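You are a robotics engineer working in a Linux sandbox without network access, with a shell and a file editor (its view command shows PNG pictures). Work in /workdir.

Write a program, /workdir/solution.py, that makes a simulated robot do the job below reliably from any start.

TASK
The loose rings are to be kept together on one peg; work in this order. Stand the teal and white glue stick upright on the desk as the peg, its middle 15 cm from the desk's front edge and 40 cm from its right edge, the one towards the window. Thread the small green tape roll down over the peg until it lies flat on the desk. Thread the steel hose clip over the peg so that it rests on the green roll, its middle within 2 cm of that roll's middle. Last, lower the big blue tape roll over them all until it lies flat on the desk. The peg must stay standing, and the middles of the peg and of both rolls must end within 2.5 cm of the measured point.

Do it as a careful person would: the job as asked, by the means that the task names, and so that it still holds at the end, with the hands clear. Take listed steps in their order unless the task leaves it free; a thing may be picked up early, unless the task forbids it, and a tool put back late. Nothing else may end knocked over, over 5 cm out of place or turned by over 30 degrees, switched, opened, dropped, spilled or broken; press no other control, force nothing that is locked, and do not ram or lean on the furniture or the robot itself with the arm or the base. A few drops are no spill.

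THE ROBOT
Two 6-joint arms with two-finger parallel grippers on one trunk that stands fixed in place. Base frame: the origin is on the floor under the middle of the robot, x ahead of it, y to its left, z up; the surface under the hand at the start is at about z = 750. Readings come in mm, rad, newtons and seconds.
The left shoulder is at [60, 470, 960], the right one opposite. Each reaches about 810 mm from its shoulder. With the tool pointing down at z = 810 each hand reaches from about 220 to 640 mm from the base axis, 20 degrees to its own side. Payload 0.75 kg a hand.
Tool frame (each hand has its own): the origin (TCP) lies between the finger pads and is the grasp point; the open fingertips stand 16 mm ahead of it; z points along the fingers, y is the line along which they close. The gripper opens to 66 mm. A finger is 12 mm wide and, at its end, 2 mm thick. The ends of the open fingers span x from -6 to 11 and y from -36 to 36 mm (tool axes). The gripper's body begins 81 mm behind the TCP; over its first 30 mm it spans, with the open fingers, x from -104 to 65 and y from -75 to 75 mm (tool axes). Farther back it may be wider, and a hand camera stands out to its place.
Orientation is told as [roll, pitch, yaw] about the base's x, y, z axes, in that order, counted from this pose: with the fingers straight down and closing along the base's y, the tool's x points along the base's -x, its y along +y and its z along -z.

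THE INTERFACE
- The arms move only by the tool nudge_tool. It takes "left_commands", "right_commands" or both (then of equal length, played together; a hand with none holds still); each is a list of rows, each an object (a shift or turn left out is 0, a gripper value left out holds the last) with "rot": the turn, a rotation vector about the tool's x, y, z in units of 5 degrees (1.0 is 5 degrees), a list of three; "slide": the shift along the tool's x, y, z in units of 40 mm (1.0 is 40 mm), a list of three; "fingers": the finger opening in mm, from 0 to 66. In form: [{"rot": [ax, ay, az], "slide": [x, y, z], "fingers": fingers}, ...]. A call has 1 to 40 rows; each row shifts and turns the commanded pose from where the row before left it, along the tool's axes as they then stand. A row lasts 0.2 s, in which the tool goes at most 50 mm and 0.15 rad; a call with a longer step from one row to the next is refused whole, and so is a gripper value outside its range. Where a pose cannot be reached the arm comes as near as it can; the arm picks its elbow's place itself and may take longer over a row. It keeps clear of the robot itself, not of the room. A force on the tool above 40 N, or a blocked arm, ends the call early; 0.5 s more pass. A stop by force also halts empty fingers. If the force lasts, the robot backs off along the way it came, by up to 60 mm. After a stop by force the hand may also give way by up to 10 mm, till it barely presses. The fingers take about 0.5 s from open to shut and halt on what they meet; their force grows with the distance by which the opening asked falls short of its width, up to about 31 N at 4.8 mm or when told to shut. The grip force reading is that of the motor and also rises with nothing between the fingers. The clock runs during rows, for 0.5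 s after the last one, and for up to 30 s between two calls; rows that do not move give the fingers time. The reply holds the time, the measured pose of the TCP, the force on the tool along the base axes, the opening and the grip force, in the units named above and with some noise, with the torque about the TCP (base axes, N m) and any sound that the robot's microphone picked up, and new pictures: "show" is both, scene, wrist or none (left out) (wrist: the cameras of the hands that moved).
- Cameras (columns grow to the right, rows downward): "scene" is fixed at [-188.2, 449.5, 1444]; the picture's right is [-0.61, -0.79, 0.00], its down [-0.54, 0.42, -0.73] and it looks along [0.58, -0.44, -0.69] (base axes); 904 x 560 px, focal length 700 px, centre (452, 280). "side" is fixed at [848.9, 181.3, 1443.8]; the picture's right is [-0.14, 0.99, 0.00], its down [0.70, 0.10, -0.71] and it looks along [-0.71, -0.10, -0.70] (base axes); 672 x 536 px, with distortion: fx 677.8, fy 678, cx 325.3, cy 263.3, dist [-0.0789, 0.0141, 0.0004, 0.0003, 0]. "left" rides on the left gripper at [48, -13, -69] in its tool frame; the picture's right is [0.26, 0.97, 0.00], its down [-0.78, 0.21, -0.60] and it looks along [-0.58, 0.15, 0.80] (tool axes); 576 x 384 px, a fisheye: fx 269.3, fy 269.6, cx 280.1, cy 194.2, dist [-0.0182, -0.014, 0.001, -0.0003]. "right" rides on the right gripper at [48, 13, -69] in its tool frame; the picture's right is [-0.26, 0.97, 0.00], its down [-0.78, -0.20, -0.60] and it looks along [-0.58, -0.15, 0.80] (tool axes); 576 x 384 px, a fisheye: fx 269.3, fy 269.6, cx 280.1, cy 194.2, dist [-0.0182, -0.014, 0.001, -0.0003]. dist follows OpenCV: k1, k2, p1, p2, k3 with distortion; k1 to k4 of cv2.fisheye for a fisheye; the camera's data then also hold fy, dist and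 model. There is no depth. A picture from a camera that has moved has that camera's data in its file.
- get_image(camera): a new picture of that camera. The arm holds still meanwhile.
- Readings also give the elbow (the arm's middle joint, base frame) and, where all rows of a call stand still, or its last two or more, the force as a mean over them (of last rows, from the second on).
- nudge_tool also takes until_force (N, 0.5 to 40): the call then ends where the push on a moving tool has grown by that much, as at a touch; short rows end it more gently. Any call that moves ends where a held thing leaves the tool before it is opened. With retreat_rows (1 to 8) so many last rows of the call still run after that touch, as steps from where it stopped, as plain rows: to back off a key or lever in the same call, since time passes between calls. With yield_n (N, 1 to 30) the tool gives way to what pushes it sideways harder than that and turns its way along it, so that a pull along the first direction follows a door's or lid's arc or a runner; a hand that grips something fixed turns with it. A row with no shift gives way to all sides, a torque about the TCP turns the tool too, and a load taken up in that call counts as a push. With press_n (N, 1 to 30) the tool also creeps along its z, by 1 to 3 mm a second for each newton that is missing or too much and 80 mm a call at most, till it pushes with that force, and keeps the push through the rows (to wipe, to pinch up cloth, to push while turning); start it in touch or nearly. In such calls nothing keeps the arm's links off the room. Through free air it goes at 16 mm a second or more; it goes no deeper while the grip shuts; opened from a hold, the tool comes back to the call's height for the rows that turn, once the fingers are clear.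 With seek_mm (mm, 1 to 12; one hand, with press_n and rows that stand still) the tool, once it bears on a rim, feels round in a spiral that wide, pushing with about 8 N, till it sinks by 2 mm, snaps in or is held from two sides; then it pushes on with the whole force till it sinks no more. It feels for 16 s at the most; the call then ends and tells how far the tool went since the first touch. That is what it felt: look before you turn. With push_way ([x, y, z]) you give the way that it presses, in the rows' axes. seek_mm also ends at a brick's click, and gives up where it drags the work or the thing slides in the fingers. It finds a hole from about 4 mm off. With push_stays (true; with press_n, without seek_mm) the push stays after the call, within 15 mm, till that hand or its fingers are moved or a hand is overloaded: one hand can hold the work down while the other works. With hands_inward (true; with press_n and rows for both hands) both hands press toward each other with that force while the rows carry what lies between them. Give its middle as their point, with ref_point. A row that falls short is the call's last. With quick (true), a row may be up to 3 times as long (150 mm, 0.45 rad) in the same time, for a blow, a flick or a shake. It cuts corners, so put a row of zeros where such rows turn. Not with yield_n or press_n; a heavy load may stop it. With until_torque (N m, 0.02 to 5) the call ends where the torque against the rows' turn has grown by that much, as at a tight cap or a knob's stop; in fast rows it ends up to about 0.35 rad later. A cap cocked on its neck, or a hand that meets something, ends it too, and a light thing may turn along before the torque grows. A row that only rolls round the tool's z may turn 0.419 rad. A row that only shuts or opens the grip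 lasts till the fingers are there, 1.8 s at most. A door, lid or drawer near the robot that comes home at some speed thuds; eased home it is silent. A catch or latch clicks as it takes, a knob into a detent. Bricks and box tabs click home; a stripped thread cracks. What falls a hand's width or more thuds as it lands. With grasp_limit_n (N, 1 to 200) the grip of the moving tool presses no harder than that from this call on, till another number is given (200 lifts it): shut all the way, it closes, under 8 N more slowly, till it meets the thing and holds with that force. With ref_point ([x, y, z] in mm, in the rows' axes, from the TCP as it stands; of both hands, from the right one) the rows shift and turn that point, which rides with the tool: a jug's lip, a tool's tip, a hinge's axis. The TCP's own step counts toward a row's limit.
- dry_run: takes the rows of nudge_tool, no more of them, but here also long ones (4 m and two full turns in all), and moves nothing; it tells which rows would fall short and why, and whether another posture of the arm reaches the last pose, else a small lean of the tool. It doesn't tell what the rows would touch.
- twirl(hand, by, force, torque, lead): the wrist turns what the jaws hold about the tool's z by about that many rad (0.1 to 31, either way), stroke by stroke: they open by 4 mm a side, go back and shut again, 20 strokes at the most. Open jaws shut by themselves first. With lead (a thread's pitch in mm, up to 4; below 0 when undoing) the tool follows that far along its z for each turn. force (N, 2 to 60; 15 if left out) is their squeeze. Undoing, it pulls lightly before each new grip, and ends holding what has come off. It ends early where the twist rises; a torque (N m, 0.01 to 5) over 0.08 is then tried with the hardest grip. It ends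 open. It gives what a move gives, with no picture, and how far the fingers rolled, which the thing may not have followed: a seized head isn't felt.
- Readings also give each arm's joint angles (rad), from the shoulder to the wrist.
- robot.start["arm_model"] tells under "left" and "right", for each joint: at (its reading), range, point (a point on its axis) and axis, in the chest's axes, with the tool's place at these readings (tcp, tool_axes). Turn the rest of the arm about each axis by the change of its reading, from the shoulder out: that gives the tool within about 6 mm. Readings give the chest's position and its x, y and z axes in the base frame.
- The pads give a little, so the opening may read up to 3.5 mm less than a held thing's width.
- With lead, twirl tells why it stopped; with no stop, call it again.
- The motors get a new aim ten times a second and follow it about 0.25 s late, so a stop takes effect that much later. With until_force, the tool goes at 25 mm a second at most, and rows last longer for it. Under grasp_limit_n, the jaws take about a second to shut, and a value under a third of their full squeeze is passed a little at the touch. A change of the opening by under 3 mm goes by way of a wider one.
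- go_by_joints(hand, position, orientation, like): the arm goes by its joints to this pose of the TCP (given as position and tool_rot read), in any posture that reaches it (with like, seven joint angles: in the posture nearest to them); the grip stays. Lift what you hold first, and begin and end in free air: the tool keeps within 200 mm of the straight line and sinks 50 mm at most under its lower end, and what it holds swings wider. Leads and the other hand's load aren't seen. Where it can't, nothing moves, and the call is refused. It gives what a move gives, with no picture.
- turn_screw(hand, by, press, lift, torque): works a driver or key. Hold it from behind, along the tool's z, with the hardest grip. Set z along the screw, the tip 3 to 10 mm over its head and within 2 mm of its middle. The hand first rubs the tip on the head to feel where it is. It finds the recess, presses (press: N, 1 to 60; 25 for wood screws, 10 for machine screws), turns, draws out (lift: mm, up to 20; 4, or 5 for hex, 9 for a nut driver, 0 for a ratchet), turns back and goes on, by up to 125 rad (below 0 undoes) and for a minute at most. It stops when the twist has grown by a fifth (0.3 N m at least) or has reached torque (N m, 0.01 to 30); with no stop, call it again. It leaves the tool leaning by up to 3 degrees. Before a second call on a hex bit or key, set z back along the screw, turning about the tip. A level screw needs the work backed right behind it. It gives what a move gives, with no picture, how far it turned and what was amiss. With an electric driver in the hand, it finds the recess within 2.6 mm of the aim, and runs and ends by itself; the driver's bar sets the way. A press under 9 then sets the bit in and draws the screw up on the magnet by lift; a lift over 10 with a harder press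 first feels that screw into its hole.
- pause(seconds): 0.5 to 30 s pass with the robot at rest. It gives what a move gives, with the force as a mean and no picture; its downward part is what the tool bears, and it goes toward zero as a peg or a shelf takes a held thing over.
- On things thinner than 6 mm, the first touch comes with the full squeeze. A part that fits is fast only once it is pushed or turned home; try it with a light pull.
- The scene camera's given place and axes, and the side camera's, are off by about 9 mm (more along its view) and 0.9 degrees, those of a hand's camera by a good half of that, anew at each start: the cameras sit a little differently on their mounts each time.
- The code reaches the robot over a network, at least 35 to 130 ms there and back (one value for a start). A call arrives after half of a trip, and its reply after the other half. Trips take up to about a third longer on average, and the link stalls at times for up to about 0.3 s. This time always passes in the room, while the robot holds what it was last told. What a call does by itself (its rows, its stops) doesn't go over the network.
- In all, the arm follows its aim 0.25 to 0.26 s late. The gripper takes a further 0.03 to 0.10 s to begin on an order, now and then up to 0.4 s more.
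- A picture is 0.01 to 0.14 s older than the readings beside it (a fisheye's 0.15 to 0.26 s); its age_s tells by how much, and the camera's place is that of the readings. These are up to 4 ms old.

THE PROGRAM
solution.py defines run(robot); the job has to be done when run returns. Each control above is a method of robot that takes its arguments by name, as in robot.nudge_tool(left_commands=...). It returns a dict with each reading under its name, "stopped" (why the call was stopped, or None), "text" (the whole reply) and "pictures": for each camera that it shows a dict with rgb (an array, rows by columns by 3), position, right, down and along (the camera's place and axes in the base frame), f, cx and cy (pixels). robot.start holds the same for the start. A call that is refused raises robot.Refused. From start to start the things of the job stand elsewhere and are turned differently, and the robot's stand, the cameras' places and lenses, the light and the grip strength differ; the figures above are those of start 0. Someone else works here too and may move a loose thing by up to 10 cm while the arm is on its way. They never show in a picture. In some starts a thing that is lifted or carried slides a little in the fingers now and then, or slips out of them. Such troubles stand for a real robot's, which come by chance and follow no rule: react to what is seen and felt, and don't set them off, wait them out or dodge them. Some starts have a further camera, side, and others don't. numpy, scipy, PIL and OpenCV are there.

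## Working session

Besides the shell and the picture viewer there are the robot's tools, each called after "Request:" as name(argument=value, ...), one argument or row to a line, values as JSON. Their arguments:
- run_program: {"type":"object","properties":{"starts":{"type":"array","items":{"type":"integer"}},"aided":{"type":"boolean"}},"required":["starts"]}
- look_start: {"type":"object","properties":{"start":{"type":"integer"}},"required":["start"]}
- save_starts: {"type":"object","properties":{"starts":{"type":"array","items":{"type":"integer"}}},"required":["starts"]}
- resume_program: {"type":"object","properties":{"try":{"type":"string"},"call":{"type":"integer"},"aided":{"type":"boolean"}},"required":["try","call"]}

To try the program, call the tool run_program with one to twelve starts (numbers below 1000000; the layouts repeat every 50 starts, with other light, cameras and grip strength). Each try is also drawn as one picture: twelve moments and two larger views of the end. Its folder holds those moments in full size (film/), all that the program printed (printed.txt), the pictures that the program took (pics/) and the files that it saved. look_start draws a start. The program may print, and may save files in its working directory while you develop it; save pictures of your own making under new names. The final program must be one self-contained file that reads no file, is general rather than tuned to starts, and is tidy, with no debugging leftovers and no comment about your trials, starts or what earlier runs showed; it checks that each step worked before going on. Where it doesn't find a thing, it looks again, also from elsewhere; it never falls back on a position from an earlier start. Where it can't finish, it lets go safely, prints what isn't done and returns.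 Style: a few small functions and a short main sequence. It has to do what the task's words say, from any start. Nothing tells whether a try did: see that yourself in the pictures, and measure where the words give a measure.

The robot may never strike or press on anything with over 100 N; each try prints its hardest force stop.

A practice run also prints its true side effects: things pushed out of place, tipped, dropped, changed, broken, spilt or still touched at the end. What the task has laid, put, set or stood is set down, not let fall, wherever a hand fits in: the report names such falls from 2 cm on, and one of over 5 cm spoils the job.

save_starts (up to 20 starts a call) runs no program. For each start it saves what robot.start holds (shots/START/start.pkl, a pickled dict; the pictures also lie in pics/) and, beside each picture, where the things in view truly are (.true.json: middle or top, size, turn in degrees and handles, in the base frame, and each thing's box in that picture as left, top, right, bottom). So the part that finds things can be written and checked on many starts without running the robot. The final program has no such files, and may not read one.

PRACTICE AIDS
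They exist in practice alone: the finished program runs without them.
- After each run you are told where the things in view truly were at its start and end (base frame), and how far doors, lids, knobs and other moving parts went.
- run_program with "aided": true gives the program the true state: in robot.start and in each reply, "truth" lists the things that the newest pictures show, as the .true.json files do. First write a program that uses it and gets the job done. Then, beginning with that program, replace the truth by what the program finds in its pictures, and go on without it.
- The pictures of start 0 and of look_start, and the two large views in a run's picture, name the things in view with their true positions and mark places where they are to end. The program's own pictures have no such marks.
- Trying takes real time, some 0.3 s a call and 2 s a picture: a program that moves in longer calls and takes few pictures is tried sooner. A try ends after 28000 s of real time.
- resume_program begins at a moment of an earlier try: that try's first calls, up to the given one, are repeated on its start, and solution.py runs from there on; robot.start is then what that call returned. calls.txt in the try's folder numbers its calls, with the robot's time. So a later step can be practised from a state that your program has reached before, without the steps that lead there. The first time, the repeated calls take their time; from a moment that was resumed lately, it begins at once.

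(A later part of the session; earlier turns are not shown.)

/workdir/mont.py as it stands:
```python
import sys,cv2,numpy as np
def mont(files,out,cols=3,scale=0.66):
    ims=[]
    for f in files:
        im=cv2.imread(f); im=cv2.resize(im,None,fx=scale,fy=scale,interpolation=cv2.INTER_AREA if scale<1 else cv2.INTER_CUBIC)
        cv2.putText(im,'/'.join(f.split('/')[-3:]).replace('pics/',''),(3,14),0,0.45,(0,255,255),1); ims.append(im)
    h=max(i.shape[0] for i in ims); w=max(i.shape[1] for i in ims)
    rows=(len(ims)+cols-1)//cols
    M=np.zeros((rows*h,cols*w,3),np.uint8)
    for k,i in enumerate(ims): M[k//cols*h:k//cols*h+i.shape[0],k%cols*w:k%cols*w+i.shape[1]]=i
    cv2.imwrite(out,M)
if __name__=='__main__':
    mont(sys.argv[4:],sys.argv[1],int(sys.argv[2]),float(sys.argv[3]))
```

```bash
cd /workdir && cat solution.py | sed -n 1,560p
```

```text
"""Stand the glue stick at the measured point and thread the three rings over it.

Things are found by fitting their outlines to the pictures of the hand cameras. Every sighting
also refines the arms' joint offsets, so that hands and things share one true frame.
Lengths are in mm and angles in rad; yaws and tilts of the tool are in degrees.
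"""
from collections import namedtuple
from contextlib import suppress
from itertools import cycle, product

import cv2
import numpy as np
from scipy.spatial.transform import Rotation

DESK_Z = 750.0
GOAL_FROM_CORNER = np.array([150.0, 400.0, 0.0])
FREE_DEPTH = 262.0          # the desk's free strip; equipment stands behind it
EQUIPMENT_HEIGHT = 80.0
BEAM_FRONT, BEAM_TOP = 195.0, 840.0     # the robot's own cross beam
MOST_STEPS = 32
UP = np.array([0.0, 0.0, 1.0])

# Colour mixes that are higher inside an outline than outside it (ANY: a change of any kind).
GREEN, BLUE, RED, CARD = np.array([[-.55, 1, -.45], [.45, -1, .55], [1, 0, 0], [1, -.3, -.5]])
DESK, DARK, ANY = np.array([[-.8, 0, 1], [0, 0, -1], [0, 0, 0]])
GLARE = 238                 # where a picture is brighter than this, an edge may not show

# One finger in the tool's axes, y counted from its pad: the tip's outline and the whole wedge.
FINGER_TIP = np.array([[14.4, 12.4, -10], [9.3, .4, 16], [-.6, 0, 14.8], [-9.5, 2.4, -10]])
FINGER_WEDGE = np.array([[-1, 0, 16], [9.5, 0, 16], [9.5, 2, 16], [-1, 2, 16],
                         [-16, 0, -45], [27, 0, -45], [27, 22, -45], [-16, 22, -45],
                         [-19, 0, -81], [25, 0, -81], [25, 25, -81], [-19, 25, -81]], float)


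class Trouble(Exception):
    """A step did not go as planned and may be tried again."""


class Hopeless(Exception):
    """The job cannot be finished."""


# ---------------------------------------------------------------- geometry

def unit(v):
    return v / (np.linalg.norm(v, axis=-1, keepdims=True) + 1e-12)


def turn(vector):
    return Rotation.from_rotvec(vector).as_matrix()


def rotvec(matrix):
    return Rotation.from_matrix(matrix).as_rotvec()


def apart(a, b):
    """Distance along the desk."""
    return np.linalg.norm((a - b)[..., :2], axis=-1)


def lattice(*ranges):
    return np.stack(np.meshgrid(*ranges), -1).reshape(-1, len(ranges)).astype(float)


def pose(place, axes=np.eye(3)):
    matrix = np.eye(4)
    matrix[:3, :3], matrix[:3, 3] = axes, place
    return matrix


def carried(frame, points):
    """Points given in a frame, in the axes that the frame is given in."""
    return points @ frame[:3, :3].T + frame[:3, 3]


def within(frame, points):
    """The reverse of carried."""
    return (points - frame[:3, 3]) @ frame[:3, :3]


def shifted(frame, change):
    """A frame moved by change[:3] and turned about its own origin by change[3:], if given."""
    axes = turn(change[3:]) @ frame[:3, :3] if len(change) > 3 else frame[:3, :3]
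    return pose(frame[:3, 3] + change[:3], axes)


def difference(to, start):
    """The change that shifted needs to make one frame of the other."""
    return np.r_[to[:3, 3] - start[:3, 3], rotvec(to[:3, :3] @ start[:3, :3].T)]


def twists(points, axes, place):
    """How a frame at a place shifts and turns for each rad about each of some axes."""
    return np.vstack([np.cross(axes, place - points).T, axes.T])


# ---------------------------------------------------------------- things

# How a thing is held: the finger openings on it, before and after, the height of the pinch over the
# thing's foot and its distance from the axis, and the leans of the tool, best first.
Hold = namedtuple("Hold", "width before after height radius leans")


class Shape:
    """Something with an outline to fit, whose equal parts each have to be borne out by a picture.

    Thin ones show as a bright line instead of an edge; the tolerance is in pixels.
    """
    patches, tilts, parts, thin, tolerance = (), {}, 1, False, 2.5
    frame, known, placed = None, False, False

    @property
    def foot(self):
        return self.frame[:3, 3]

    @property
    def lies(self):
        return self.frame is not None and self.frame[2, 2] < .5

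    @property
    def askew(self):
        return self.frame is not None and .5 <= self.frame[2, 2] < .992


class Desk(Shape):
    """The desk's slab. Its frame lies in the top front right corner, with x to the back."""
    name, parts, tolerance, thickness = "desk", 2, 10, 24

    def outline(self, eye):
        """The front and the right edge; seen from beyond an edge, the slab ends at its underside."""
        front, right = np.linspace([10], [900], 90), np.linspace([10], [250], 90)
        points = np.vstack([front * [0, 1, 0], right * [1, 0, 0]])
        ahead = np.vstack([(front + .1) * [0, 1, 0], (right - .1) * [1, 0, 0]])
        drop = np.repeat(eye[..., :2, None] < 0, 90, -2) * UP * self.thickness
        return points - drop, ahead - drop, np.tile(DESK, (len(points), 1))


class Fingers(Shape):
    """The two fingertips at an opening, in the tool's frame."""

    def __init__(self, opening):
        self.tip = FINGER_TIP + [0, opening / 2, 0]

    def outline(self, eye):
        lines = [(np.linspace(a, b, count + 4)[2:-2] * [1, side, 1], side * unit(a - b) * [1, side, 1])
                 for a, b, count in zip(self.tip, self.tip[1:], (24, 10, 24)) for side in (1, -1)]
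        points = np.vstack([line for line, _ in lines])
        return points, np.vstack([line + way / 10 for line, way in lines]), np.tile(DARK, (len(points), 1))


class Thing(Shape):
    """A round thing. Its frame lies in the middle of its foot, with z along its axis.

    contours: (kind, radius, heights, number of points, colour mix);
    patches: (radius, height, colour mix, least value of that mix per unit of brightness);
    tilts: how it may come to rest after a fall or a knock, each with the step between headings to try.
    """
    yaws = range(0, 360, 10)

    def outline(self, eye):
        """Contour points in the thing's frame, points just ahead of them, and their mixes."""
        eye = eye[..., None, :]
        bearing = np.arctan2(eye[..., 1], eye[..., 0])
        lines, mixes = [], []
        for kind, radius, heights, count, mix in self.contours:
            t = (np.arange(count) + .5) / count + np.reshape([0, 1e-3], (2,) + (1,) * bearing.ndim)
            graze = np.arccos(radius / np.maximum(np.hypot(eye[..., 0], eye[..., 1]), radius))
            near, far = graze * (1 - 2 * t), -graze - 2 * (np.pi - graze) * t
            above = eye[..., 2] > heights[0]
            angle = {"top": np.where(above, far, -near), "bottom": np.where(above, near, -far),
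                     "band": near, "circle": -2 * np.pi * t,
                     "sides": np.where(t < .5, -graze, graze)}[kind] + bearing
            z = heights[0] + (heights[-1] - heights[0]) * (1 - abs(1 - 2 * t)) + 0 * angle
            lines.append(np.stack([radius * np.cos(angle), radius * np.sin(angle), z], -1))
            mixes.append(np.tile(mix, (count, 1)))
        return *np.concatenate(lines, -2), np.vstack(mixes)

    def hides(self, points, eye):
        """Which points this thing hides from the eye."""
        sight = unit(eye - points)
        nearest = ((carried(self.frame, UP * self.height / 2) - points) * sight).sum(1)
        steps = np.maximum(nearest[:, None] + np.arange(-60, 61, 2.5), 3)
        return self.fills(within(self.frame, points[:, None] + sight[:, None] * steps[..., None])).any(1)

    def fills(self, local):
        radius = np.hypot(local[..., 0], local[..., 1])
        return ((radius > self.hole - 1) & (radius < self.radius + 1)
                & (abs(local[..., 2] - self.height / 2) < self.height / 2 + 1))

    def clearance(self, points):
        local = within(self.frame, points)
        return np.maximum(np.hypot(local[..., 0], local[..., 1]) - self.radius,
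                          abs(local[..., 2] - self.height / 2) - self.height / 2).min(-1)


class Peg(Thing):
    """The glue stick, with its teal cap on top. It is held otherwise when it lies on its side."""
    name, radius, hole, height = "glue stick", 12.5, 0, 97
    contours = [("bottom", 12.6, [0], 8, ANY), ("sides", 12.45, [3, 56], 28, ANY), ("sides", 12.1, [60, 90], 16, ANY),
                ("band", 12.1, [57.8], 12, -RED), ("top", 11.65, [94.5], 10, ANY)]
    patches = [(5, 25, [1, 0, -1], -.4), (5, 78, [-1, 1, 0], .15), (5, 78, [0, 1, -1], -.26)]
    tilts = {24: 12, 44: 8, 90: 6}

    @property
    def hold(self):
        if not self.lies:
            return Hold(24.2, 66, 55, 72, 0, (15, 25, 5, 35))
        return Hold(24.2, 42, 42, 66, 0, (45, -45, 55, -55, 35, -35, 65, -65, 25, -25, 90, -90, 75, -75, 110, -110))


class Clip(Thing):
    """The hose clip. Its frame's x points at the screw housing, which the fingers must miss."""
    name, radius, hole, height = "hose clip", 21.2, 20, 11
    contours, thin = [("circle", 20.6, [10], 48, RED)], True
    hold, yaws = Hold(42, 62, 56, 10, 0, (15, 5, 25, -5)), [*range(-30, 31, 10), *range(150, 211, 10)]

    def fills(self, local):
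        return super().fills(local) | (abs(local - [25, 0, 6]) < [5, 16, 6]).all(-1)

    def clearance(self, points):
        return np.minimum(super().clearance(points), super().clearance(points - 8 * self.frame[:3, 0]))

    def find_housing(self, view, others):
        """Turn the frame to where the picture is greyer just outside the band than farther out."""
        angles = np.radians(np.arange(0, 360, 5))
        rays = np.c_[np.cos(angles), np.sin(angles), 0 * angles]
        points = self.foot + 10 * UP + np.array([25 * rays, 37 * rays])
        pixels = view.project(points)
        colours = view.sample(pixels)
        inner, outer = colours.min(-1) / (colours.max(-1) + 10)
        steel = (inner - outer) * view.shows(pixels[0])
        for other in others:
            steel[other.hides(points[0], view.eye)] = 0
        smooth = sum(np.roll(steel, k) for k in range(-4, 5)) / 9
        if smooth.max() > .2 and rays[smooth.argmax()] @ self.frame[:3, 0] < .96:
            self.frame = pose(self.foot, turn(UP * angles[smooth.argmax()]))


class Roll(Thing):
    """A roll of tape on a card core."""
    tilts = {14: 30}

    def __init__(self):
        self.contours = [("bottom", self.radius, [0], 24, self.mix), ("top", self.radius, [self.height], 24, self.mix),
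                         ("sides", self.radius, [2, self.height - 2], 6, self.mix),
                         ("circle", self.core, [self.height], 36, CARD), ("band", self.hole, [self.height], 12, -RED)]
        self.patches = [((self.radius + self.core) / 2, self.height, self.mix, self.tint)]


class GreenRoll(Roll):
    """Held across its whole width."""
    name, radius, core, hole, height = "green tape roll", 30.5, 20.6, 16.7, 18.75
    mix, tint, hold = GREEN, .2, Hold(61, 66, 66, 13, 0, (20, 10, 30, 0))


class BlueRoll(Roll):
    """Held by its wall, with one finger inside."""
    name, radius, core, hole, height = "blue tape roll", 56, 41.5, 37.5, 24.9
    mix, tint, hold = BLUE, .03, Hold(18.5, 40, 25, 21, 46.8, (25, 20, 30, 15))


# ---------------------------------------------------------------- pictures

class View:
    """A picture of a hand's fisheye camera, with the camera's frame."""

    def __init__(self, picture, frame):
        self.rgb, self.frame = picture["rgb"].astype(np.float32), frame
        self.focus = np.array([picture["f"], picture["fy"]])
        self.centre = np.array([picture["cx"], picture["cy"]]) - .5
        self.lens = np.r_[picture["dist"][::-1], 1]
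        self.clear = np.zeros(self.rgb.shape[:2], np.float32)
        cv2.circle(self.clear, tuple(int(c) for c in self.centre), int(self.focus[0]), 1, -1)
        self.clear[[0, 1, 2, -3, -2, -1]] = 0
        self.glare = cv2.erode(self.rgb.min(2), np.ones((3, 3)))

    @property
    def eye(self):
        return self.frame[:3, 3]

    def project(self, points):
        local = within(self.frame, points)
        angle = np.arctan2(np.linalg.norm(local[..., :2], axis=-1, keepdims=True), local[..., 2:])
        angle = np.minimum(angle, 1.5)
        return unit(local[..., :2]) * angle * np.polyval(self.lens, angle ** 2) * self.focus + self.centre

    def sample(self, pixels, image=None):
        image = self.rgb if image is None else image
        flat = np.resize(pixels.astype(np.float32), (pixels.size // 2048 + 1, 1024, 2))
        values = cv2.remap(image, flat, None, cv2.INTER_LINEAR, borderMode=cv2.BORDER_REPLICATE)
        return values.reshape(-1, *image.shape[2:])[:pixels.size // 2].reshape(pixels.shape[:-1] + image.shape[2:])

    def shows(self, pixels):
        return self.sample(pixels, self.clear) > .99

    def blank(self, corners):
        """Leave out of account what a convex body covers."""
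        edges = np.linspace(corners[:, None], corners[None], 8).reshape(-1, 3)
        cv2.fillConvexPoly(self.clear, cv2.convexHull(self.project(edges).astype(np.int32)), 0)

    def across(self, points, ahead):
        """The pixels of a contour and its outward normals there."""
        pixels = self.project(points)
        return pixels, unit((self.project(ahead) - pixels)[..., ::-1] * [1, -1])

    def contrast(self, pixels, normals, mixes, thin, gap=1.0):
        """How strongly the picture shows an edge, or a thin bright line, at these pixels."""
        if thin:
            change = self.sample(pixels) - (self.sample(pixels - 2.5 * normals)
                                            + self.sample(pixels + 2.5 * normals)) / 2
        else:
            change = self.sample(pixels - gap * normals) - self.sample(pixels + gap * normals)
        return np.where(mixes.any(-1), (change * mixes).sum(-1), np.linalg.norm(change, axis=-1) * .7)

    def edges(self, pixels, normals, mixes, thin, reach):
        """The offset and the weight of the best edge within reach of each pixel."""
        offsets = np.arange(-reach - .5, reach + .6, .5)
        along = pixels[:, None] + normals[:, None] * offsets[:, None]
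        strength = self.contrast(along, normals[:, None], mixes[:, None], thin)
        best = (strength * np.exp(-.5 * (offsets / (reach + 1)) ** 2))[:, 1:-1].argmax(1) + 1
        before, peak, after = (strength[np.arange(len(best)), best + k] for k in (-1, 0, 1))
        fine = np.clip((before - after) / np.minimum(before - 2 * peak + after, -1e-6), -1, 1) / 4
        return offsets[best] + fine, np.minimum(peak / 20, 1) * (peak > 5) * (peak > np.maximum(before, after) - 1)


def fit_outline(view, thing, frame, spread, others=()):
    """Fit a thing's frame to the picture, near a guess that is known to within a covariance.

    Gives the frame, its covariance, the share of each part that is in view, and the least share of
    that which lies on an edge.
    """
    root, amounts = np.linalg.cholesky(spread), np.zeros(6)
    for reach in np.geomspace(2.5 * thing.tolerance, 2, 5).round():
        now = shifted(frame, root @ amounts)
        local, ahead, mixes = thing.outline(within(now, view.eye))
        pixels, normals = view.across(carried(now, local), carried(now, ahead))
        visible = view.shows(pixels) & normals.any(1)
        for other in others:
            visible &= ~other.hides(carried(now, local), view.eye)
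        offsets, weights = view.edges(pixels, normals, mixes, thing.thin, reach)
        moved = [view.project(carried(shifted(frame, root @ (amounts + e)), local)) for e in np.eye(6) * 1e-3]
        slopes = ((moved - pixels) * normals).sum(-1).T * 1e3
        step = np.zeros(6)
        for scale in np.geomspace(reach, max(reach / 4, .7), 6):
            trust = visible * weights / (1 + ((slopes @ step - offsets) / scale) ** 2) ** 2
            information = slopes.T @ (slopes * trust[:, None]) + np.eye(6)
            step = np.linalg.solve(information, slopes.T @ (trust * offsets) - amounts)
        amounts += step
    allowed = np.maximum(1, 150 / np.linalg.norm(carried(now, local) - view.eye, axis=1))
    matched = visible & (weights > 0) & (abs(slopes @ step - offsets) < allowed)
    visible &= matched | (view.sample(pixels, view.glare) < GLARE)
    visible, matched = visible.reshape(thing.parts, -1), matched.reshape(thing.parts, -1)
    share = min((matched.sum(1) + 1) / (visible.sum(1) + 1))
    return shifted(frame, root @ amounts), root @ np.linalg.inv(information) @ root.T, visible.mean(1), share


def with_colours(view, thing, feet, axes):
    """Those of these places where the picture shows the thing's colours."""
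    circle = np.exp(2j * np.pi * np.arange(8) / 8)
    for radius, height, mix, least in thing.patches:
        spots = np.c_[radius * circle.real, radius * circle.imag, [height] * 8] @ axes.T
        pixels = view.project(feet[:, None] + spots)
        colours, shown = view.sample(pixels), view.shows(pixels)
        agreeing = ((colours @ mix > least * colours.mean(-1)) & shown).sum(1)
        feet = feet[agreeing >= np.maximum(.6 * shown.sum(1), 2)]
    return feet


def best_place(view, thing, feet, axes):
    """The frame at one of these places whose outline the picture bears out best, and its score."""
    feet = with_colours(view, thing, feet, axes)
    scores = [np.zeros(1)]
    for batch in np.array_split(feet, len(feet) // 2000 + 1):
        local, ahead, mixes = thing.outline((view.eye - batch) @ axes)
        pixels, normals = view.across(*(batch[:, None] + p[..., ::2, :] @ axes.T for p in (local, ahead)))
        shown = view.shows(pixels) & normals.any(-1)
        strength = np.tanh(view.contrast(pixels, normals, mixes[::2], thing.thin, thing.tolerance) / 25)
        sums, counts = np.sum(np.split(np.array([strength * shown, shown]), thing.parts, -1), -1).swapaxes(0, 1)
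        scores.append((sums / (counts + 10)).min(0))
    scores = np.concatenate(scores)
    return (pose(feet[scores.argmax() - 1], axes) if scores.argmax() else None), scores.max()


# ---------------------------------------------------------------- arms

JOINTS = [0, 1, 3, 4, 5, 6]
SLACK = np.array([4.5, 37, 13, 4, 5, 4]) * 1e-3    # a joint's aim moves this far before it turns back
NEGLIGIBLE = np.array([1, 2, 2, 3, 3, 6]) * 1e-3
TRAVEL_Z = DESK_Z + 150


def tool_frame(place, yaw, lean=0):
    """The tool pointing down, leaning its fingertips ahead in the direction of its yaw."""
    return pose(place, Rotation.from_euler("ZY", [yaw, 180 - lean], degrees=True).as_matrix())


def stand_off(tool):
    """The frame at the height of travel from which the camera has a good view of where the tool is to be."""
    rise, ahead = max(TRAVEL_Z - tool[2, 3], 0), tool[:3, 2] * [1, 1, 0]
    return shifted(tool, rise * (UP - ahead * (tool[2, 0] < 0)))


def gripper_points(opening):
    """Points on the fingers and a little outside the gripper, its camera and the wrist, in the tool's axes."""
    finger = np.vstack([*np.linspace(FINGER_WEDGE[:4], FINGER_WEDGE[4:8], 9),
                        *np.linspace(FINGER_WEDGE[4:8], FINGER_WEDGE[8:], 4)]) + [0, opening / 2, 0]
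    return np.vstack([finger, finger * [1, -1, 1],
                      lattice(range(-26, 27, 13), range(-78, 79, 13), [-78]),
                      lattice([36, 50, 64], range(-26, 27, 13), [-55]),
                      lattice([*range(-104, -30, 15), 65], [-20, 0, 20], [-100]),
                      lattice([-45, 45], [-35, 35], [-150, -220])])


class Hand:
    """An arm with its gripper and camera. Its joints truly stand at angles + offsets."""

    def __init__(self, robot, side):
        self.robot, self.side = robot, side
        model, chest = robot.start["arm_model"][side], np.array(robot.start["chest position"])
        self.zero, self.axes, self.points = (np.array(model[key])[JOINTS] for key in ("at", "axis", "point"))
        self.points += chest
        self.tool = pose(chest + model["tcp"], turn(rotvec(np.transpose(model["tool_axes"]))))
        camera = robot.start["pictures"][side]
        axes = np.transpose([camera[key] for key in ("right", "down", "along")])
        self.mount = np.linalg.solve(self.tool, pose(camera["position"], turn(rotvec(axes))))
        self.offsets, self.calibrated = np.zeros(6), False
        self.load = self.grip = None
        self.read(robot.start)
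        self.aim, self.way = self.angles, np.zeros(6)

    @property
    def frame(self):
        return self.chain(self.angles + self.offsets)[0]

    def chain(self, angles):
        """The tool's frame at these joint angles, with the points and axes of the joints."""
        link, points, axes = np.eye(4), [], []
        spins = turn(unit(self.axes) * (angles - self.zero)[:, None])
        for point, axis, spin in zip(self.points, self.axes, spins):
            points.append(carried(link, point))
            axes.append(link[:3, :3] @ axis)
            link = link @ pose(point - spin @ point, spin)
        return link @ self.tool, np.array(points), np.array(axes)

    def solve(self, target, angles):
        """The joint angles for a frame, from angles near them."""
        for _ in range(12):
            frame, points, axes = self.chain(angles)
            step = np.linalg.solve(twists(points, axes, frame[:3, 3]), difference(target, frame))
            angles = angles + step / max(1, abs(step).max() / .3)
            if abs(step).max() < 1e-4:
                return angles
        raise Trouble(f"the {self.side} arm cannot reach a pose")

    def strain(self, frame):
        """How awkward a frame is for the arm, there and on the way to it; infinite if out of reach."""
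        strains = []
        for shift in (0, UP * max(TRAVEL_Z - frame[2, 3], 0), stand_off(frame)[:3, 3] - frame[:3, 3]):
            arm = carried(frame, within(self.tool, self.points[4])) + shift - self.points[1]
            reach, out = np.linalg.norm(arm), unit(arm * [1, 1, 0])
            if not 230 < reach < 582:
                return np.inf
            droop = np.arccos(reach / 606) - np.arcsin(arm[2] / reach)
            bend = -frame[:3, 2] @ (UP * np.cos(droop) + out * np.sin(droop))
            yaw = np.arccos(np.clip(frame[:3, 1] @ np.cross(UP, out), -1, 1))
            if bend < .3 or yaw > 2.2:
                return np.inf
            strains.append(np.exp((reach - 580) / 20) + np.exp((.3 - bend) / .12) + .25 * yaw ** 2)
        return max(strains)

    def read(self, reply):
        self.angles = np.array(reply[f"{self.side}_joint angles"])[JOINTS]
        self.opening = reply[f"{self.side}_grip_width"]
        return reply

    def play(self, rows):
        reply = self.read(self.robot.nudge_tool(**{f"{self.side}_commands": rows}))
        if reply["stopped"]:
            self.aim, self.way = self.angles, np.zeros(6)
        if self.load and self.opening < self.load.hold.width - 7:
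            thing, self.load.frame, self.load = self.load, None, None
            raise Trouble(f"the {thing.name} slipped out of the fingers")
        if reply["stopped"]:
            raise Trouble(f"the {self.side} arm was stopped: {reply['stopped']}")

    def glide(self, target, pace=20):
        """One straight move at pace mm a row, taking up the slack of each joint that turns back."""
        start, angles, aims, way = self.frame, self.angles, [self.aim], self.way
        change = difference(target, start)
        count = int(max(np.linalg.norm(change[:3]) / pace, np.linalg.norm(change[3:]) / .08)) + 2
        for k in range(1, count + 1):
            step = self.solve(shifted(start, change * k / count), angles + self.offsets) - self.offsets - angles
            reversal = np.where(abs(step) * count > NEGLIGIBLE, np.sign(step) - way, 0)
            aims.append(aims[-1] + step + reversal * SLACK / 2)
            angles, way = angles + step, way + reversal
        frames = [self.chain(aim)[0] for aim in aims]
        steps = [np.linalg.solve(a, b) for a, b in zip(frames, frames[1:])]
        rows = [{"slide": list(step[:3, 3] / 40), "rot": list(np.degrees(rotvec(step[:3, :3])) / 5)} for step in steps]
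        self.aim, self.way = aims[-1], way
        for first in range(0, count, 40):
            self.play(rows[first:first + 40])
        return difference(self.frame, target)[:3]

    def move(self, target, tolerance=1.2):
        """Go slowly to a frame and correct until the readings agree; give up where something is in the way."""
        push = 0
        for _ in range(4):
            error = self.glide(target, 8)
            push += max(error[2] - 1, 0)
            if push > 14:
                raise Trouble(f"something is in the {self.side} hand's way")
            if np.hypot(*error[:2]) < tolerance and abs(error[2]) < 2.5:
                break

    def rise(self, way=UP):
        for _ in range(3):
            if self.frame[2, 3] < TRAVEL_Z - 6:
                self.glide(shifted(self.frame, way / way[2] * (TRAVEL_Z - self.frame[2, 3])), 10)

    def travel(self, target):
        """Go over all things to a frame, or to the place above it."""
        self.rise()
        self.glide(shifted(target, UP * max(TRAVEL_Z - target[2, 3], 0)))

    def fingers(self, opening):
        self.play([{"fingers": opening}])

    def view(self):
        """A new picture, without what the fingers cover. Calibrates the camera's mount on them once."""
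        rows = {f"{self.side}_commands": [{"slide": [0, 0, 0]}]}
        view = View(self.read(self.robot.nudge_tool(**rows, show="wrist"))["pictures"][self.side], self.mount)
        if not self.calibrated:
            self.calibrate(view)
        for side in (1, -1):
            wedge = (FINGER_WEDGE + [0, self.opening / 2, 0]) * [1, side, 1]
            view.blank(wedge[:8])
            view.blank(wedge[4:])
        view.frame = self.frame @ self.mount
        return view

    def calibrate(self, view):
        fingers, across = Fingers(self.opening), np.arange(-16, 16.1, 1.25)
        guess, _ = best_place(view, fingers, lattice(across, across, across[::2]) @ self.mount[:3, :3].T, np.eye(3))
        frame, _, _, matched = fit_outline(view, fingers, guess, np.diag([5, 5, 5, .008, .008, .008]) ** 2)
        if matched > .85:
            self.calibrated, self.mount = True, np.linalg.solve(frame, self.mount)
            view.frame = self.mount


# ---------------------------------------------------------------- what is known

OFFSET_SPREAD = [.02, .02, .02, .05, .05, .05]
SIGHT_NOISE = [.5, .5, .5, .008, .008, .008]
SIGHT_RANGE = 340

# Where the hands look for things: the distances from the desk's front and right edge, and the yaw.
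POSTS = [(110, 300, 80), (110, 380, 0), (70, 580, -20), (110, 740, -40), (70, 780, -20), (110, 580, -40),
         (190, 820, 60), (110, 660, 0), (70, 540, 60), (150, 900, 40), (30, 420, 0), (150, 260, 40),
         (70, 220, 20), (110, 180, -20), (30, 140, 80)]
```

```bash
cd /workdir && cat solution.py | sed -n 560,1100p
```

```text
         (70, 220, 20), (110, 180, -20), (30, 140, 80)]


def tilted(heading, tilt):
    """The axes of a thing that is tilted towards a heading."""
    return Rotation.from_euler("ZY", [heading, tilt], degrees=True).as_matrix()


class World:
    """The desk, the things and the arms' joint offsets, with one covariance for them all."""

    def __init__(self, robot):
        self.hands = self.left, self.right = Hand(robot, "left"), Hand(robot, "right")
        self.things = self.peg, self.green, self.clip, self.blue = Peg(), GreenRoll(), Clip(), BlueRoll()
        self.desk, self.posts = Desk(), cycle(POSTS)
        self.tried = []     # the tool's frames in which a grip has lately come to nothing
        owners = [*self.hands, self.desk, *self.things]
        self.slots = {owner: slice(6 * k, 6 * k + 6) for k, owner in enumerate(owners)}
        self.covariance = np.zeros((6 * len(owners),) * 2)
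        self.looked_at = {hand: hand.angles for hand in self.hands}
        for hand in self.hands:
            self.loosen(hand, OFFSET_SPREAD)

    @property
    def goal(self):
        return carried(self.desk.frame, GOAL_FROM_CORNER)

    def others(self, thing):
        return [other for other in self.things if other is not thing and other.frame is not None]

    def loosen(self, owner, spread):
        self.covariance[self.slots[owner], self.slots[owner]] += np.diag(np.square(spread))

    def put(self, thing, frame, doubt):
        """Forget where a thing was; it is now at a frame, give or take a doubt along the desk."""
        thing.frame = frame
        self.covariance[self.slots[thing]] = self.covariance[:, self.slots[thing]] = 0
        rest = [3, .1, .1, .02] if thing.askew else [.3, .003, .003, .1 if thing.lies else .02]
        self.loosen(thing, [doubt, doubt, *rest])

    def sight(self, hand, view, thing, strict=False):
        """Fit a thing where it is believed to be, and learn from that; strict is for a mere guess.

        True if it is there, False if it plainly is not, None if the picture does not tell.
        """
        _, points, axes = hand.chain(hand.angles + hand.offsets)
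        slopes = np.zeros((6, len(self.covariance)))
        slopes[:, self.slots[thing]], slopes[:, self.slots[hand]] = np.eye(6), -twists(points, axes, thing.foot)
        ray = np.r_[thing.foot - view.eye, 0, 0, 0] * .008
        spread = slopes @ self.covariance @ slopes.T + np.diag(SIGHT_NOISE) ** 2 + np.outer(ray, ray)
        frame, left, visible, matched = fit_outline(view, thing, thing.frame, spread, self.others(thing))
        visible, least_visible, least_matched = (min(visible), .3, .7) if strict else (max(visible), .15, .6)
        if visible < least_visible or matched < (least_matched if visible > .35 else .75):
            return False if visible > .5 and matched < .4 else None
        gain = self.covariance @ slopes.T @ np.linalg.inv(spread)
        change = gain @ difference(frame, thing.frame)
        self.covariance -= gain @ (spread - left) @ gain.T
        for owner, slot in self.slots.items():
            if owner in self.hands:
                owner.offsets = owner.offsets + change[slot]
            elif owner.frame is not None:
                owner.frame = shifted(owner.frame, change[slot])
        view.frame = hand.frame @ hand.mount
        if thing is self.clip and visible > .8 and thing.foot[2] < DESK_Z + 5:
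            thing.find_housing(view, self.others(thing))
        return True

    def follow(self, hand, view):
        """See how the held thing now sits in the fingers, in which it may have slid."""
        thing, axes = hand.load, hand.frame[:3, :3]
        thing.frame = hand.frame @ hand.grip
        slides = lattice(range(-14, 15), [0], range(-14, 15)) @ axes.T
        slid, _ = best_place(view, thing, thing.foot + slides, thing.frame[:3, :3])
        root, least = np.kron(np.eye(2), axes) * [3, 1, 3, .02, .04, .02], .45
        for guess in [thing.frame] + [slid] * (slid is not None):
            frame, _, visible, matched = fit_outline(view, thing, guess, root @ root.T, self.others(thing))
            if max(visible) > .2 and matched > least:
                thing.frame, hand.grip, least = frame, np.linalg.solve(hand.frame, frame), matched + .1

    def places(self, view, thing, tilt):
        """Where a thing might be in a picture: beside the others, nested with them or, if askew, propped on them."""
        reach = np.arange(-SIGHT_RANGE, SIGHT_RANGE, 8 if thing is self.desk else 2)
        feet = lattice(reach, reach, [DESK_Z]) + view.eye * [1, 1, 0]
        feet = feet[np.linalg.norm(feet - view.eye, axis=1) < SIGHT_RANGE]
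        if thing is self.desk:
            return feet
        depth, along, _ = within(self.desk.frame, feet).T
        feet = feet[(depth > 0) & (depth + thing.radius < FREE_DEPTH + 20) & (along > 0)
                    & (unit(feet - view.eye) @ view.frame[:3, 2] > .5)
                    & (apart(feet, view.eye) > 35 * (thing is self.peg))]
        feet[:, 2] += thing.radius * np.sin(np.radians(tilt))
        if 0 < tilt < 90 and thing is self.peg:
            return feet[apart(feet, self.goal if self.green.frame is None else self.green.foot) < 16]
        if 0 < tilt < 90:
            props = [self.goal] + [other.foot for other in self.others(thing)]
            return feet[apart(feet[:, None], np.array(props)).min(1) < thing.radius + 45]
        for other in self.others(thing):
            nested = apart(feet, other.foot) < (20 if thing.placed else 11 * other.placed)
            if (thing, other) == (self.clip, self.green):
                feet[nested, 2] += other.height
            feet = feet[nested | (apart(feet, other.foot) > other.radius + thing.radius - 8) | (other is self.clip)]
        return feet

    def guesses(self, view, thing):
        """The frames of a thing that fit a picture best, one for each tilt; only a lost thing may be tilted."""
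        found = []
        for tilt, step in {0: 360, **(thing.tilts if thing.known else {})}.items():
            feet = self.places(view, thing, tilt)
            frame, score = max((best_place(view, thing, feet, tilted(way, tilt)) for way in range(0, 360, step)),
                               key=lambda guess: guess[1])
            found += [(score - .1 * (0 < tilt < 90), frame)] * int(score > .3)
        return [frame for _, frame in sorted(found, key=lambda guess: -guess[0])]

    def search(self, hand, view, thing):
        """Look for a thing anywhere in the picture."""
        for frame in self.guesses(view, thing):
            before = thing.frame, self.covariance.copy()
            self.put(thing, frame, 25)
            if self.sight(hand, view, thing, strict=True):
                if thing is self.green and self.clip in self.others(thing) and not self.clip.placed \
                        and apart(self.clip.foot, thing.foot) < 25:
                    self.clip.frame = None      # the roll's core can pass for the clip
                thing.known = True
                return True
            thing.frame, self.covariance = before
        return False

    def look(self, hand, *wanted):
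        """Take a picture and give the things seen in it. Wanted ones and those that have gone are searched for."""
        view, seen, wanted = hand.view(), [], list(wanted)
        if not hand.calibrated:
            return seen
        self.loosen(hand, .001 + .006 * abs(hand.angles - self.looked_at[hand]))
        self.looked_at[hand] = hand.angles
        if hand.load:
            self.follow(hand, view)
        if self.desk.frame is not None and self.sight(hand, view, self.desk):
            seen.append(self.desk)
        for thing in self.others(hand.load):
            self.loosen(thing, [.2, .2, 0, 0, 0, 0])
            there = self.sight(hand, view, thing) if np.linalg.norm(thing.foot - view.eye) < SIGHT_RANGE else None
            if there:
                seen.append(thing)
            elif there is False:
                thing.frame = None
                wanted += [thing] * (thing not in wanted)
        return seen + [thing for thing in wanted if thing not in seen and self.search(hand, view, thing)]


# ---------------------------------------------------------------- looking around

PARKED = {"left": tool_frame([300, 380, 980], -20), "right": tool_frame([300, -380, 980], 20)}
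# From where the right hand looks for the desk's corner: x, y, yaw and lean.
CORNER_POSTS = [(300, -400, 90, -25), (320, -400, 60, -25), (340, -420, 100, -20), (300, -460, 90, 0),
                (340, -520, 100, 0), (340, -330, 80, -25)]


def park(hand):
    if apart(hand.frame[:3, 3], PARKED[hand.side][:3, 3]) > 40:
        hand.travel(PARKED[hand.side])


def visit(world, hand, frame, opening=66):
    """Send an empty hand to a frame, with the other one out of its way."""
    park(world.left if hand is world.right else world.right)
    hand.travel(frame)
    if abs(hand.opening - opening) > 2:
        hand.fingers(opening)


def find_desk(world):
    """Find the desk's corner, facing away from the window's glare, and confirm it from another post."""
    for x, y, yaw, lean in CORNER_POSTS * 2:
        visit(world, world.right, tool_frame([x, y, TRAVEL_Z + 20], yaw, lean))
        if world.desk.frame is not None and world.desk in world.look(world.right):
            return
        world.desk.frame = None
        world.look(world.right, world.desk)
    raise Hopeless("the desk's corner was not found")


def find_things(world):
    """Look from one post after the other till no thing is missing, but for seated rings under a thing askew."""
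    for tries_left in range(2 * len(POSTS), -1, -1):
        missing = [thing for thing in (world.blue, world.green, world.peg, world.clip) if thing.frame is None]
        covered = any(thing.askew for thing in world.things)
        if all(covered and thing.placed and thing is not world.peg for thing in missing):
            return
        if not tries_left:
            raise Hopeless(f"the {missing[0].name} was not found")
        depth, along, yaw = next(world.posts)
        hand = world.right if along < 480 else world.left
        visit(world, hand, tool_frame(carried(world.desk.frame, np.array([depth, along, TRAVEL_Z - DESK_Z])), yaw))
        world.look(hand, *missing)


def confirm(world, hand, tool, thing):
    """Look at a thing that the hand has left at the tool's frame, from other sides too if need be."""
    for yaw in np.radians([0, 30, -30, 60, -60]):
        turned = shifted(tool, np.r_[0, 0, 0, UP * yaw])
        if yaw == 0 or hand.strain(turned) < np.inf:
            hand.travel(stand_off(turned))
            if thing in world.look(hand, thing):
                return
    thing.frame = None
    raise Trouble(f"the {thing.name} is not where it was put")


# ---------------------------------------------------------------- planning

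PINCH = np.array([4.0, 0.0, 10.0])      # the middle of the pads' contact, in the tool's axes
DRAG = 50                               # how far a ring is drawn out of a tight spot

# A way to move a thing: the hand, the tool's frames for taking it and for setting it down, and its new frame.
Way = namedtuple("Way", "hand take give target")


def grips(thing):
    """The tool's frames on a thing, in the thing's frame, each with a cost."""
    hold = thing.hold
    for rank, lean in enumerate(hold.leans):
        for side in {hold.radius, -hold.radius}:
            yield rank * .15, tool_frame([0, side, hold.height], 0, lean) @ pose(-PINCH)


def opening_for(world, thing):
    """How wide the fingers come down on a thing; among nested things there is little room."""
    nested = any(apart(other.foot, thing.foot) < thing.radius for other in world.others(thing))
    return thing.hold.after if nested else thing.hold.before


def costs_of(world, hand, thing, tools, opening):
    """The cost, by room and reach, of each of some frames of the tool on a thing."""
    points = np.array([carried(tool, gripper_points(opening)) for tool in tools])
    depth, _, height = within(world.desk.frame, points).T
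    room = np.array([np.maximum(FREE_DEPTH - depth, height - EQUIPMENT_HEIGHT).min(0),
                     np.maximum(points[..., 0] - BEAM_FRONT, points[..., 2] - BEAM_TOP).min(1),
                     *(other.clearance(points) for other in world.others(thing))])
    costs = np.where((room > 0) & (points[..., 2].min(1) > DESK_Z), 3 * np.exp(-abs(room) / 7), np.inf).sum(0)
    return costs + [hand.strain(tool) for tool in tools]


def best_turn(world, hand, thing, frame, grip, opening, yaws=Thing.yaws):
    """Turn a grip round a thing at a frame; gives the least cost and the tool's frame."""
    tools = [frame @ pose(0, turn(UP * np.radians(yaw))) @ grip for yaw in yaws]
    costs = costs_of(world, hand, thing, tools, opening)
    return costs.min(), tools[costs.argmin()]


def plan(world, hands, thing, targets):
    """The best way to bring a thing to the first of these frames that a hand can bring it to, if any."""
    takes = []
    for hand, (cost, grip) in product(hands, grips(thing)):
        to_take, take = best_turn(world, hand, thing, thing.frame, grip, opening_for(world, thing), thing.yaws)
        failures = sum(np.linalg.norm(difference(take, tried) * [1, 1, 1, 150, 150, 150]) < 20 for tried in world.tried)
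        if to_take < np.inf:
            takes.append((cost + to_take + failures, hand, grip, take))
    for target in targets:
        best, least = None, np.inf
        for cost, hand, grip, take in takes:
            to_give, give = best_turn(world, hand, thing, target, grip, thing.hold.width)
            cost += to_give + .1 * hand.strain(shifted(take, difference(give, take) / 2))
            if cost < least:
                best, least = Way(hand, take, give, target), cost
        if best:
            return best
    return None


def plan_drag(world, ring):
    """The best way to draw a ring to where it has more room, with the shut fingers in its hole, if any."""
    best, least = None, np.inf
    for heading in range(0, 360, 30):
        way = tilted(heading, 0)[:, 0]
        path = ring.foot + np.linspace(8, DRAG, 6)[:, None] * way
        depth = within(world.desk.frame, path)[:, 0]
        room = np.min([depth, FREE_DEPTH - depth, *(other.clearance(path[:, None]) for other in world.others(ring))], 0)
        if room.min() < ring.radius:
            continue
        for hand, yaw, lean in product(world.hands, range(0, 360, 20), (15, 5, 30, -10)):
            take = tool_frame(ring.foot + UP * ring.hold.height + 4 * way, yaw, lean) @ pose(-PINCH)
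            tools = [shifted(take, way * length) for length in np.linspace(0, DRAG + ring.hole - 9, 7)]
            cost = costs_of(world, hand, ring, tools, 0).max() + 10 * np.exp((ring.radius - room[-1]) / 20)
            if cost < least:
                best, least = Way(hand, take, tools[-1], shifted(ring.frame, way * DRAG)), cost
    return best


def free_spots(world, thing, hands):
    """Empty places on the desk for a thing, the roomiest and easiest to reach for these hands first."""
    places = lattice(np.arange(thing.radius + 20, FREE_DEPTH - thing.radius - 20, 15), range(100, 900, 15), [0])
    spots = carried(world.desk.frame, places)
    room = apart(spots, world.goal) - (world.green if thing in (world.peg, world.blue) else world.blue).radius
    for other in world.others(thing):
        room = np.minimum(room, other.clearance(spots[:, None]))
    room -= thing.radius
    reach = np.max([apart(spots, hand.points[1]) for hand in hands], 0)
    order = np.argsort(3 * np.exp(-room / 15) + np.exp((reach - 620) / 30) + 4 * np.exp(-places[:, 0] / 30))
    return spots[order[room[order] > 10]][:80:8]


def stopovers(world, thing):
    """Frames in which to leave a thing for the time being; a lying peg may have to be turned round first."""
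    spots = free_spots(world, thing, world.hands)
    yield from (pose(spot) for spot in spots)
    if thing.lies:
        for heading, spot in product((180, 150, 110, 280, 250, 70), spots):
            target = pose(spot + UP * thing.radius, tilted(heading, 90)) @ pose(-UP * thing.height / 2)
            axis = carried(target, np.linspace(0, thing.height)[:, None] * UP)
            room = min(within(world.desk.frame, axis)[:, 0].min() - 40,
                       *(other.clearance(axis) for other in world.others(thing)))
            if room > thing.radius + 10 and target[:3, 2] @ thing.frame[:3, 2] < .95:
                yield target


# ---------------------------------------------------------------- handling

def approach(world, hand, thing, tool, opening):
    """Come down to the tool's frame on a thing, looking at each step; the hand's shadow may spoil the last look."""
    planned, grip, to_do = thing.frame, np.linalg.solve(thing.frame, tool), things_left(world)
    world.tried.append(tool)
    visit(world, hand, stand_off(tool), opening)
    for height in (120, 70, 40, 22, 0, None):
        if thing not in world.look(hand, thing) and (thing.frame is None or height is not None):
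            thing.frame = None
            raise Trouble(f"the {thing.name} is not where it was")
        moved = difference(thing.frame, planned)
        if np.linalg.norm(moved[:3]) > 12 or np.linalg.norm(moved[3:]) > .35:
            raise Trouble(f"the {thing.name} lies otherwise than planned")
        if things_left(world) != to_do:
            raise Trouble("the stack looks different from close by")
        if height == 120:
            hand.travel(thing.frame @ grip)
        elif height is not None:
            hand.move(shifted(thing.frame @ grip, UP * height), 1.2 + height / 40)


def drag(world, ring, way):
    """Draw a ring over the desk, and see where it has got to."""
    approach(world, way.hand, ring, way.take, 0)
    way.hand.glide(shifted(way.hand.frame, difference(way.give, way.take)), 4)
    world.put(ring, way.target, 6)
    way.hand.rise()
    way.hand.fingers(66)
    confirm(world, way.hand, way.give, ring)


def pick(world, hand, thing, tool):
    """Grip a thing and lift it."""
    opening = opening_for(world, thing)
    approach(world, hand, thing, tool, opening)
    grip = np.linalg.solve(hand.frame, thing.frame)
    grip[1, 3] = np.sign(grip[1, 3]) * thing.hold.radius
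    hand.fingers(0)
    if not -5 < hand.opening - thing.hold.width < 3:
        hand.fingers(opening)
        raise Trouble(f"the fingers missed the {thing.name}")
    hand.load, hand.grip, thing.placed = thing, grip, False
    world.tried.clear()
    world.look(hand)
    hand.rise(thing.frame[:3, 2] if thing is world.peg and thing.askew else UP)


def level(hand, tool, target):
    """A frame near the tool's that has the held thing's foot and axis where a target's are."""
    axes = turn(np.cross((tool @ hand.grip)[:3, 2], target[:3, 2])) @ tool[:3, :3]
    return pose(target[:3, 3] - axes @ hand.grip[:3, 3], axes)


def lower(world, hand, tool, target):
    """Lower the held thing, looking at each step, till it bears on its target."""
    thing = hand.load
    for height in DESK_Z + np.array([106, 88, 60, 38, 24, 10]):
        if target()[2, 3] + 4 < height < (hand.frame @ hand.grip)[2, 3]:
            world.look(hand)
            hand.move(level(hand, tool, shifted(target(), UP * (height - target()[2, 3]))))
    world.look(hand)
    for _ in range(3):
        if hand.glide(level(hand, tool, shifted(target(), -2.5 * UP)), 4)[2] < 3.5:
            break
    world.look(hand)
    if thing.foot[2] > target()[2, 3] + 3.5 or thing.frame[:3, 2] @ target()[:3, 2] < np.cos(.12):
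        raise Trouble(f"the {thing.name} does not come to rest")


def place(world, hand, tool, target):
    """Carry the held thing to a target, set it down, let go and see that it stays."""
    thing = hand.load
    hand.travel(tool)
    lower(world, hand, tool, target)
    resting = level(hand, hand.frame, target()) @ hand.grip
    resting[:2, 3] = thing.foot[:2]
    world.put(thing, resting, 2)
    hand.load = None
    hand.fingers(thing.hold.after)
    world.look(hand)
    confirm(world, hand, tool, thing)


def set_aside(world, hand):
    """Put the held thing down on a free spot."""
    thing, grip = hand.load, np.linalg.inv(hand.grip)
    hand.rise()
    for spot in free_spots(world, thing, [hand]):
        cost, tool = best_turn(world, hand, thing, pose(spot), grip, thing.hold.width)
        if cost < np.inf:
            return place(world, hand, tool, lambda: pose(spot))
    raise Hopeless(f"there is no room for the {thing.name}")


def shift_one(world, things):
    """Bring the first of these things that a hand can move to a free spot; a ring with no room for a grip is drawn."""
    for thing in things:
        way = plan(world, world.hands, thing, stopovers(world, thing))
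        if way:
            pick(world, way.hand, thing, way.take)
            return place(world, way.hand, way.give, lambda: way.target)
    for ring in things:
        way = plan_drag(world, ring) if ring.hole and not ring.askew else None
        if way:
            return drag(world, ring, way)
    things[0].frame = None
    raise Trouble(f"no hand can move the {things[0].name} from where it seems to be")


# ---------------------------------------------------------------- the job

def seat_of(world, thing):
    """The frame where a thing belongs."""
    if thing is world.peg:
        return pose(world.goal)
    if thing is world.blue:
        return pose(world.green.foot)
    return pose(world.peg.foot + UP * world.green.height * (thing is world.clip))


def things_left(world):
    """The things that are still to be seated, in the task's order."""
    for index, thing in enumerate(world.things):
        if not thing.placed or thing.frame is None or thing.lies or thing.askew \
                or np.linalg.norm(thing.foot - seat_of(world, thing)[:3, 3]) > 12:
            return world.things[index:]
    return ()


def advance(world, thing, *later):
    """Bring a thing to its seat, or else clear the way or bring it within the right hand's reach."""
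    def seat():
        if things_left(world)[0] is not thing:
            raise Trouble(f"the {things_left(world)[0].name} has left its place")
        return seat_of(world, thing)

    in_way = [ring for ring in later if apart(ring.foot, world.goal) < ring.radius + max(thing.radius, 25) + 10]
    way = None if in_way else plan(world, [world.right], thing, [seat()])
    if way:
        pick(world, way.hand, thing, way.take)
        place(world, way.hand, way.give, seat)
        thing.placed = True
        return
    pinch = carried(thing.frame, UP[None] * thing.hold.height)
    neighbours = [ring for ring in later if ring.clearance(pinch) < thing.radius + 35]
    shift_one(world, in_way[-1:] or [thing, *neighbours])


def work(world, refused):
    """Take step after step from the state that things are in, till all are seated."""
    for _ in range(MOST_STEPS):
        try:
            for hand in world.hands:
                if hand.load:
                    set_aside(world, hand)
            if world.desk.frame is None:
                find_desk(world)
            find_things(world)
            if not things_left(world):
                return
            askew = [thing for thing in world.things if thing.askew]
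            if askew:
                shift_one(world, askew)
            else:
                advance(world, *things_left(world))
        except (Trouble, refused) as trouble:
            print(f"Trying again: {trouble}.")
    raise Hopeless("too many steps went wrong")


def withdraw(world, refused):
    """Put down what is still held and take the hands away."""
    for hand in world.hands:
        with suppress(Trouble, Hopeless, refused):
            if hand.load:
                set_aside(world, hand)
        with suppress(Trouble, refused):
            if hand.load:
                hand.move(shifted(hand.frame, UP * (DESK_Z - (hand.frame @ hand.grip)[2, 3])))
        with suppress(Trouble, refused):
            if hand.load:
                opening, hand.load = hand.load.hold.after, None
                hand.fingers(opening)
            park(hand)


def run(robot):
    world = World(robot)
    try:
        work(world, robot.Refused)
    except (Hopeless, np.linalg.LinAlgError) as reason:
        print(f"Giving up: {reason}.")
    withdraw(world, robot.Refused)
    left = [thing.name for thing in things_left(world)]
    print(f"Not in place: {', '.join(left)}." if left else "The peg stands with all three rings on it.")
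```

```bash
cd /workdir && mkdir -p tmp && python3 mont.py tmp/a.png 3 0.8 runs/041_start103/pics/000_scene.png runs/041_start103/pics/000_right.png runs/041_start103/pics/004_right.png runs/041_start103/pics/006_right.png runs/041_start103/pics/009_right.png runs/041_start103/pics/011_right.png runs/041_start103/pics/014_right.png runs/041_start103/pics/016_right.png runs/041_start103/pics/019_right.png; ls; cat replay.py
```

```text
__pycache__
build.sh
core.py
dims.py
fault.py
final.py
fing.pkl
fing.py
fing2.pkl
fing2.py
fits.pkl
geo.py
grips.py
joff.py
lean_fault.py
lib.py
mkfault.py
mont.py
old
ov.py
ovs.py
p1_vision.py
p2_arm.py
p3_world.py
p4_job.py
pics
poses.pkl
replay.py
res.py
runs
seg.sh
shim.py
shots
slides.py
slips.py
solids.py
solution.py
spy.py
start0
summ.py
t_behind.py
t_blue.py
t_cal.py
t_cal2.py
t_cams.py
t_cposts.py
t_desk.py
t_desk2.py
t_follow.py
t_hide.py
t_house.py
t_house2.py
t_lag.py
t_lag2.py
t_lag3.py
t_lying.py
t_margin.py
t_mask.py
t_mount.py
t_moved.py
t_plan.py
t_posts.py
t_room.py
t_sep.py
t_sep2.py
t_shift.py
t_slab.py
t_steps.py
t_tight.py
t_undo.py
t_world.py
tight_fault.py
tmp
trk.py
x_exp.py
"""Replay the looks of dev runs through the present vision code; writes tmp/rp_RUN.txt and gives statistics."""
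import sys,re,glob,pickle,os
os.environ['OMP_NUM_THREADS']='1'
from core import *
import core
from multiprocessing import Pool
cv2.setNumThreads(1)
class Rb:
    def nudge_tool(s,**k): return s.reply
def events(run):
    log=pickle.load(open(run+'/log.pkl','rb')); L=open(run+'/out.txt').read().split('\n')
    files=sorted(f for f in glob.glob(run+'/pics/*.png') if not f.split('/')[-1].startswith('000'))
    return log,L,files
def replay(run,upto=None):
    log,L,files=events(run); SPY.lines=[]; SPY.images=[]; SPY.n=0; SPY.truth={}
    rb=Rb(); rb.start=note(log[0][2]); W=World(rb); H={h.side:h for h in W.hands}; N={t.name[:5]:t for t in (W.desk,*W.things)}
    at=0; n=0; stats=[]; thing=hand=None; final=False
    def forward(test):
        nonlocal at
        while True:
            at+=1; name,k,r=log[at]; note(r)
            if test(k): return k,r
    for l in L:
        w=l.split()
        if l.startswith('== pick'): hand,thing=H[w[2]],N[' '.join(w[3:])[:5]]
        if l.startswith('== place'): final=apart(np.array(re.findall(r'-?[\d.]+',l)[:3],float),W.goal)<60 
        if l.startswith('look'):
            k,r=forward(lambda k:'show' in k); h=H[w[2]]; r=dict(r); r['pictures']={h.side:dict(r['pictures'][h.side],rgb=cv2.imread(files[n])[...,::-1])}; n+=1; rb.reply=r
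            wanted=[N[x] for x in re.findall(r"'(.*?)'",l)]
            if upto==n: return W,h,wanted
            before={t:t.frame is not None for t in W.things}; seen=W.look(h,*wanted)
            for t in seen:
                c=true_foot(t)
                if c is not None: stats.append(('err',t.name,n,t.foot-c))
            for t in wanted:
                if t not in seen and before.get(t): stats.append(('miss',t.name,n,0))
            for t in W.things:
                if before[t] and t.frame is None: stats.append(('gone',t.name,n,0))
            if h.load and true_foot(h.load) is not None: stats.append(('held',h.load.name,n,h.load.foot-true_foot(h.load)))
        if w[:1]==['fingers']:
            k,r=forward(lambda k:any('fingers' in v[0] for v in k.values() if isinstance(v,list))); h=H[list(k)[0].split('_')[0]]
            if w[1]=='0' and thing.frame is not None:
                h.read(log[at-1][2]); g=np.linalg.solve(h.frame,thing.frame); g[1,3]=np.sign(g[1,3])*thing.hold.radius; h.load,h.grip,thing.placed=thing,g,False
            elif h.load:
                t=h.load; z=DESK_Z+W.green.height*(t is W.clip and final); f=level(h,h.frame,pose([*t.foot[:2],z]))@h.grip; W.put(t,f,2); h.load=None; t.placed=final
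        if 'slipped out' in l: hand.load=None; thing.frame=None
    open('tmp/rp_%s.txt'%run[5:],'w').write('\n'.join(SPY.lines)); pickle.dump(SPY.images,open('tmp/rp_%s.pkl'%run[5:],'wb'))
    return run,stats,[(l.split()[1],float(l.split('vis')[1].split()[0]),float(l.split('match')[1].split()[0])) for l in SPY.lines if l.startswith('    fit')]
if __name__=='__main__':
    runs=sorted(sum([glob.glob('runs/%s*'%a) for a in sys.argv[1:]],[])); S=[]; F=[]
    with Pool(2) as p:
        for run,stats,fits in p.imap(replay,runs):
            S+=stats; F+=fits
            print(run[5:],' '.join('%s:%s@%d'%(k,t[:4],n) for k,t,n,e in stats if k in('miss','gone') or np.linalg.norm(e)>13)[:200],flush=True)
    for kind in ('err','held'):
        for t in ['desk',*TRUE]:
            E=np.array([e for k,name,n,e in S if k==kind and name==t])
            if len(E): print(kind,t[:5],len(E),'mean',np.median(E,0),'sd',np.median(abs(E-np.median(E,0)),0)*1.5)
    for t in ('desk','glue','green','hose','blue'):
        M=np.array([m for name,v,m in F if name==t and v>.3]); print(t,len(M),'match hist',np.histogram(M,[0,.15,.3,.45,.6,.75,.9,1.01])[0])
```

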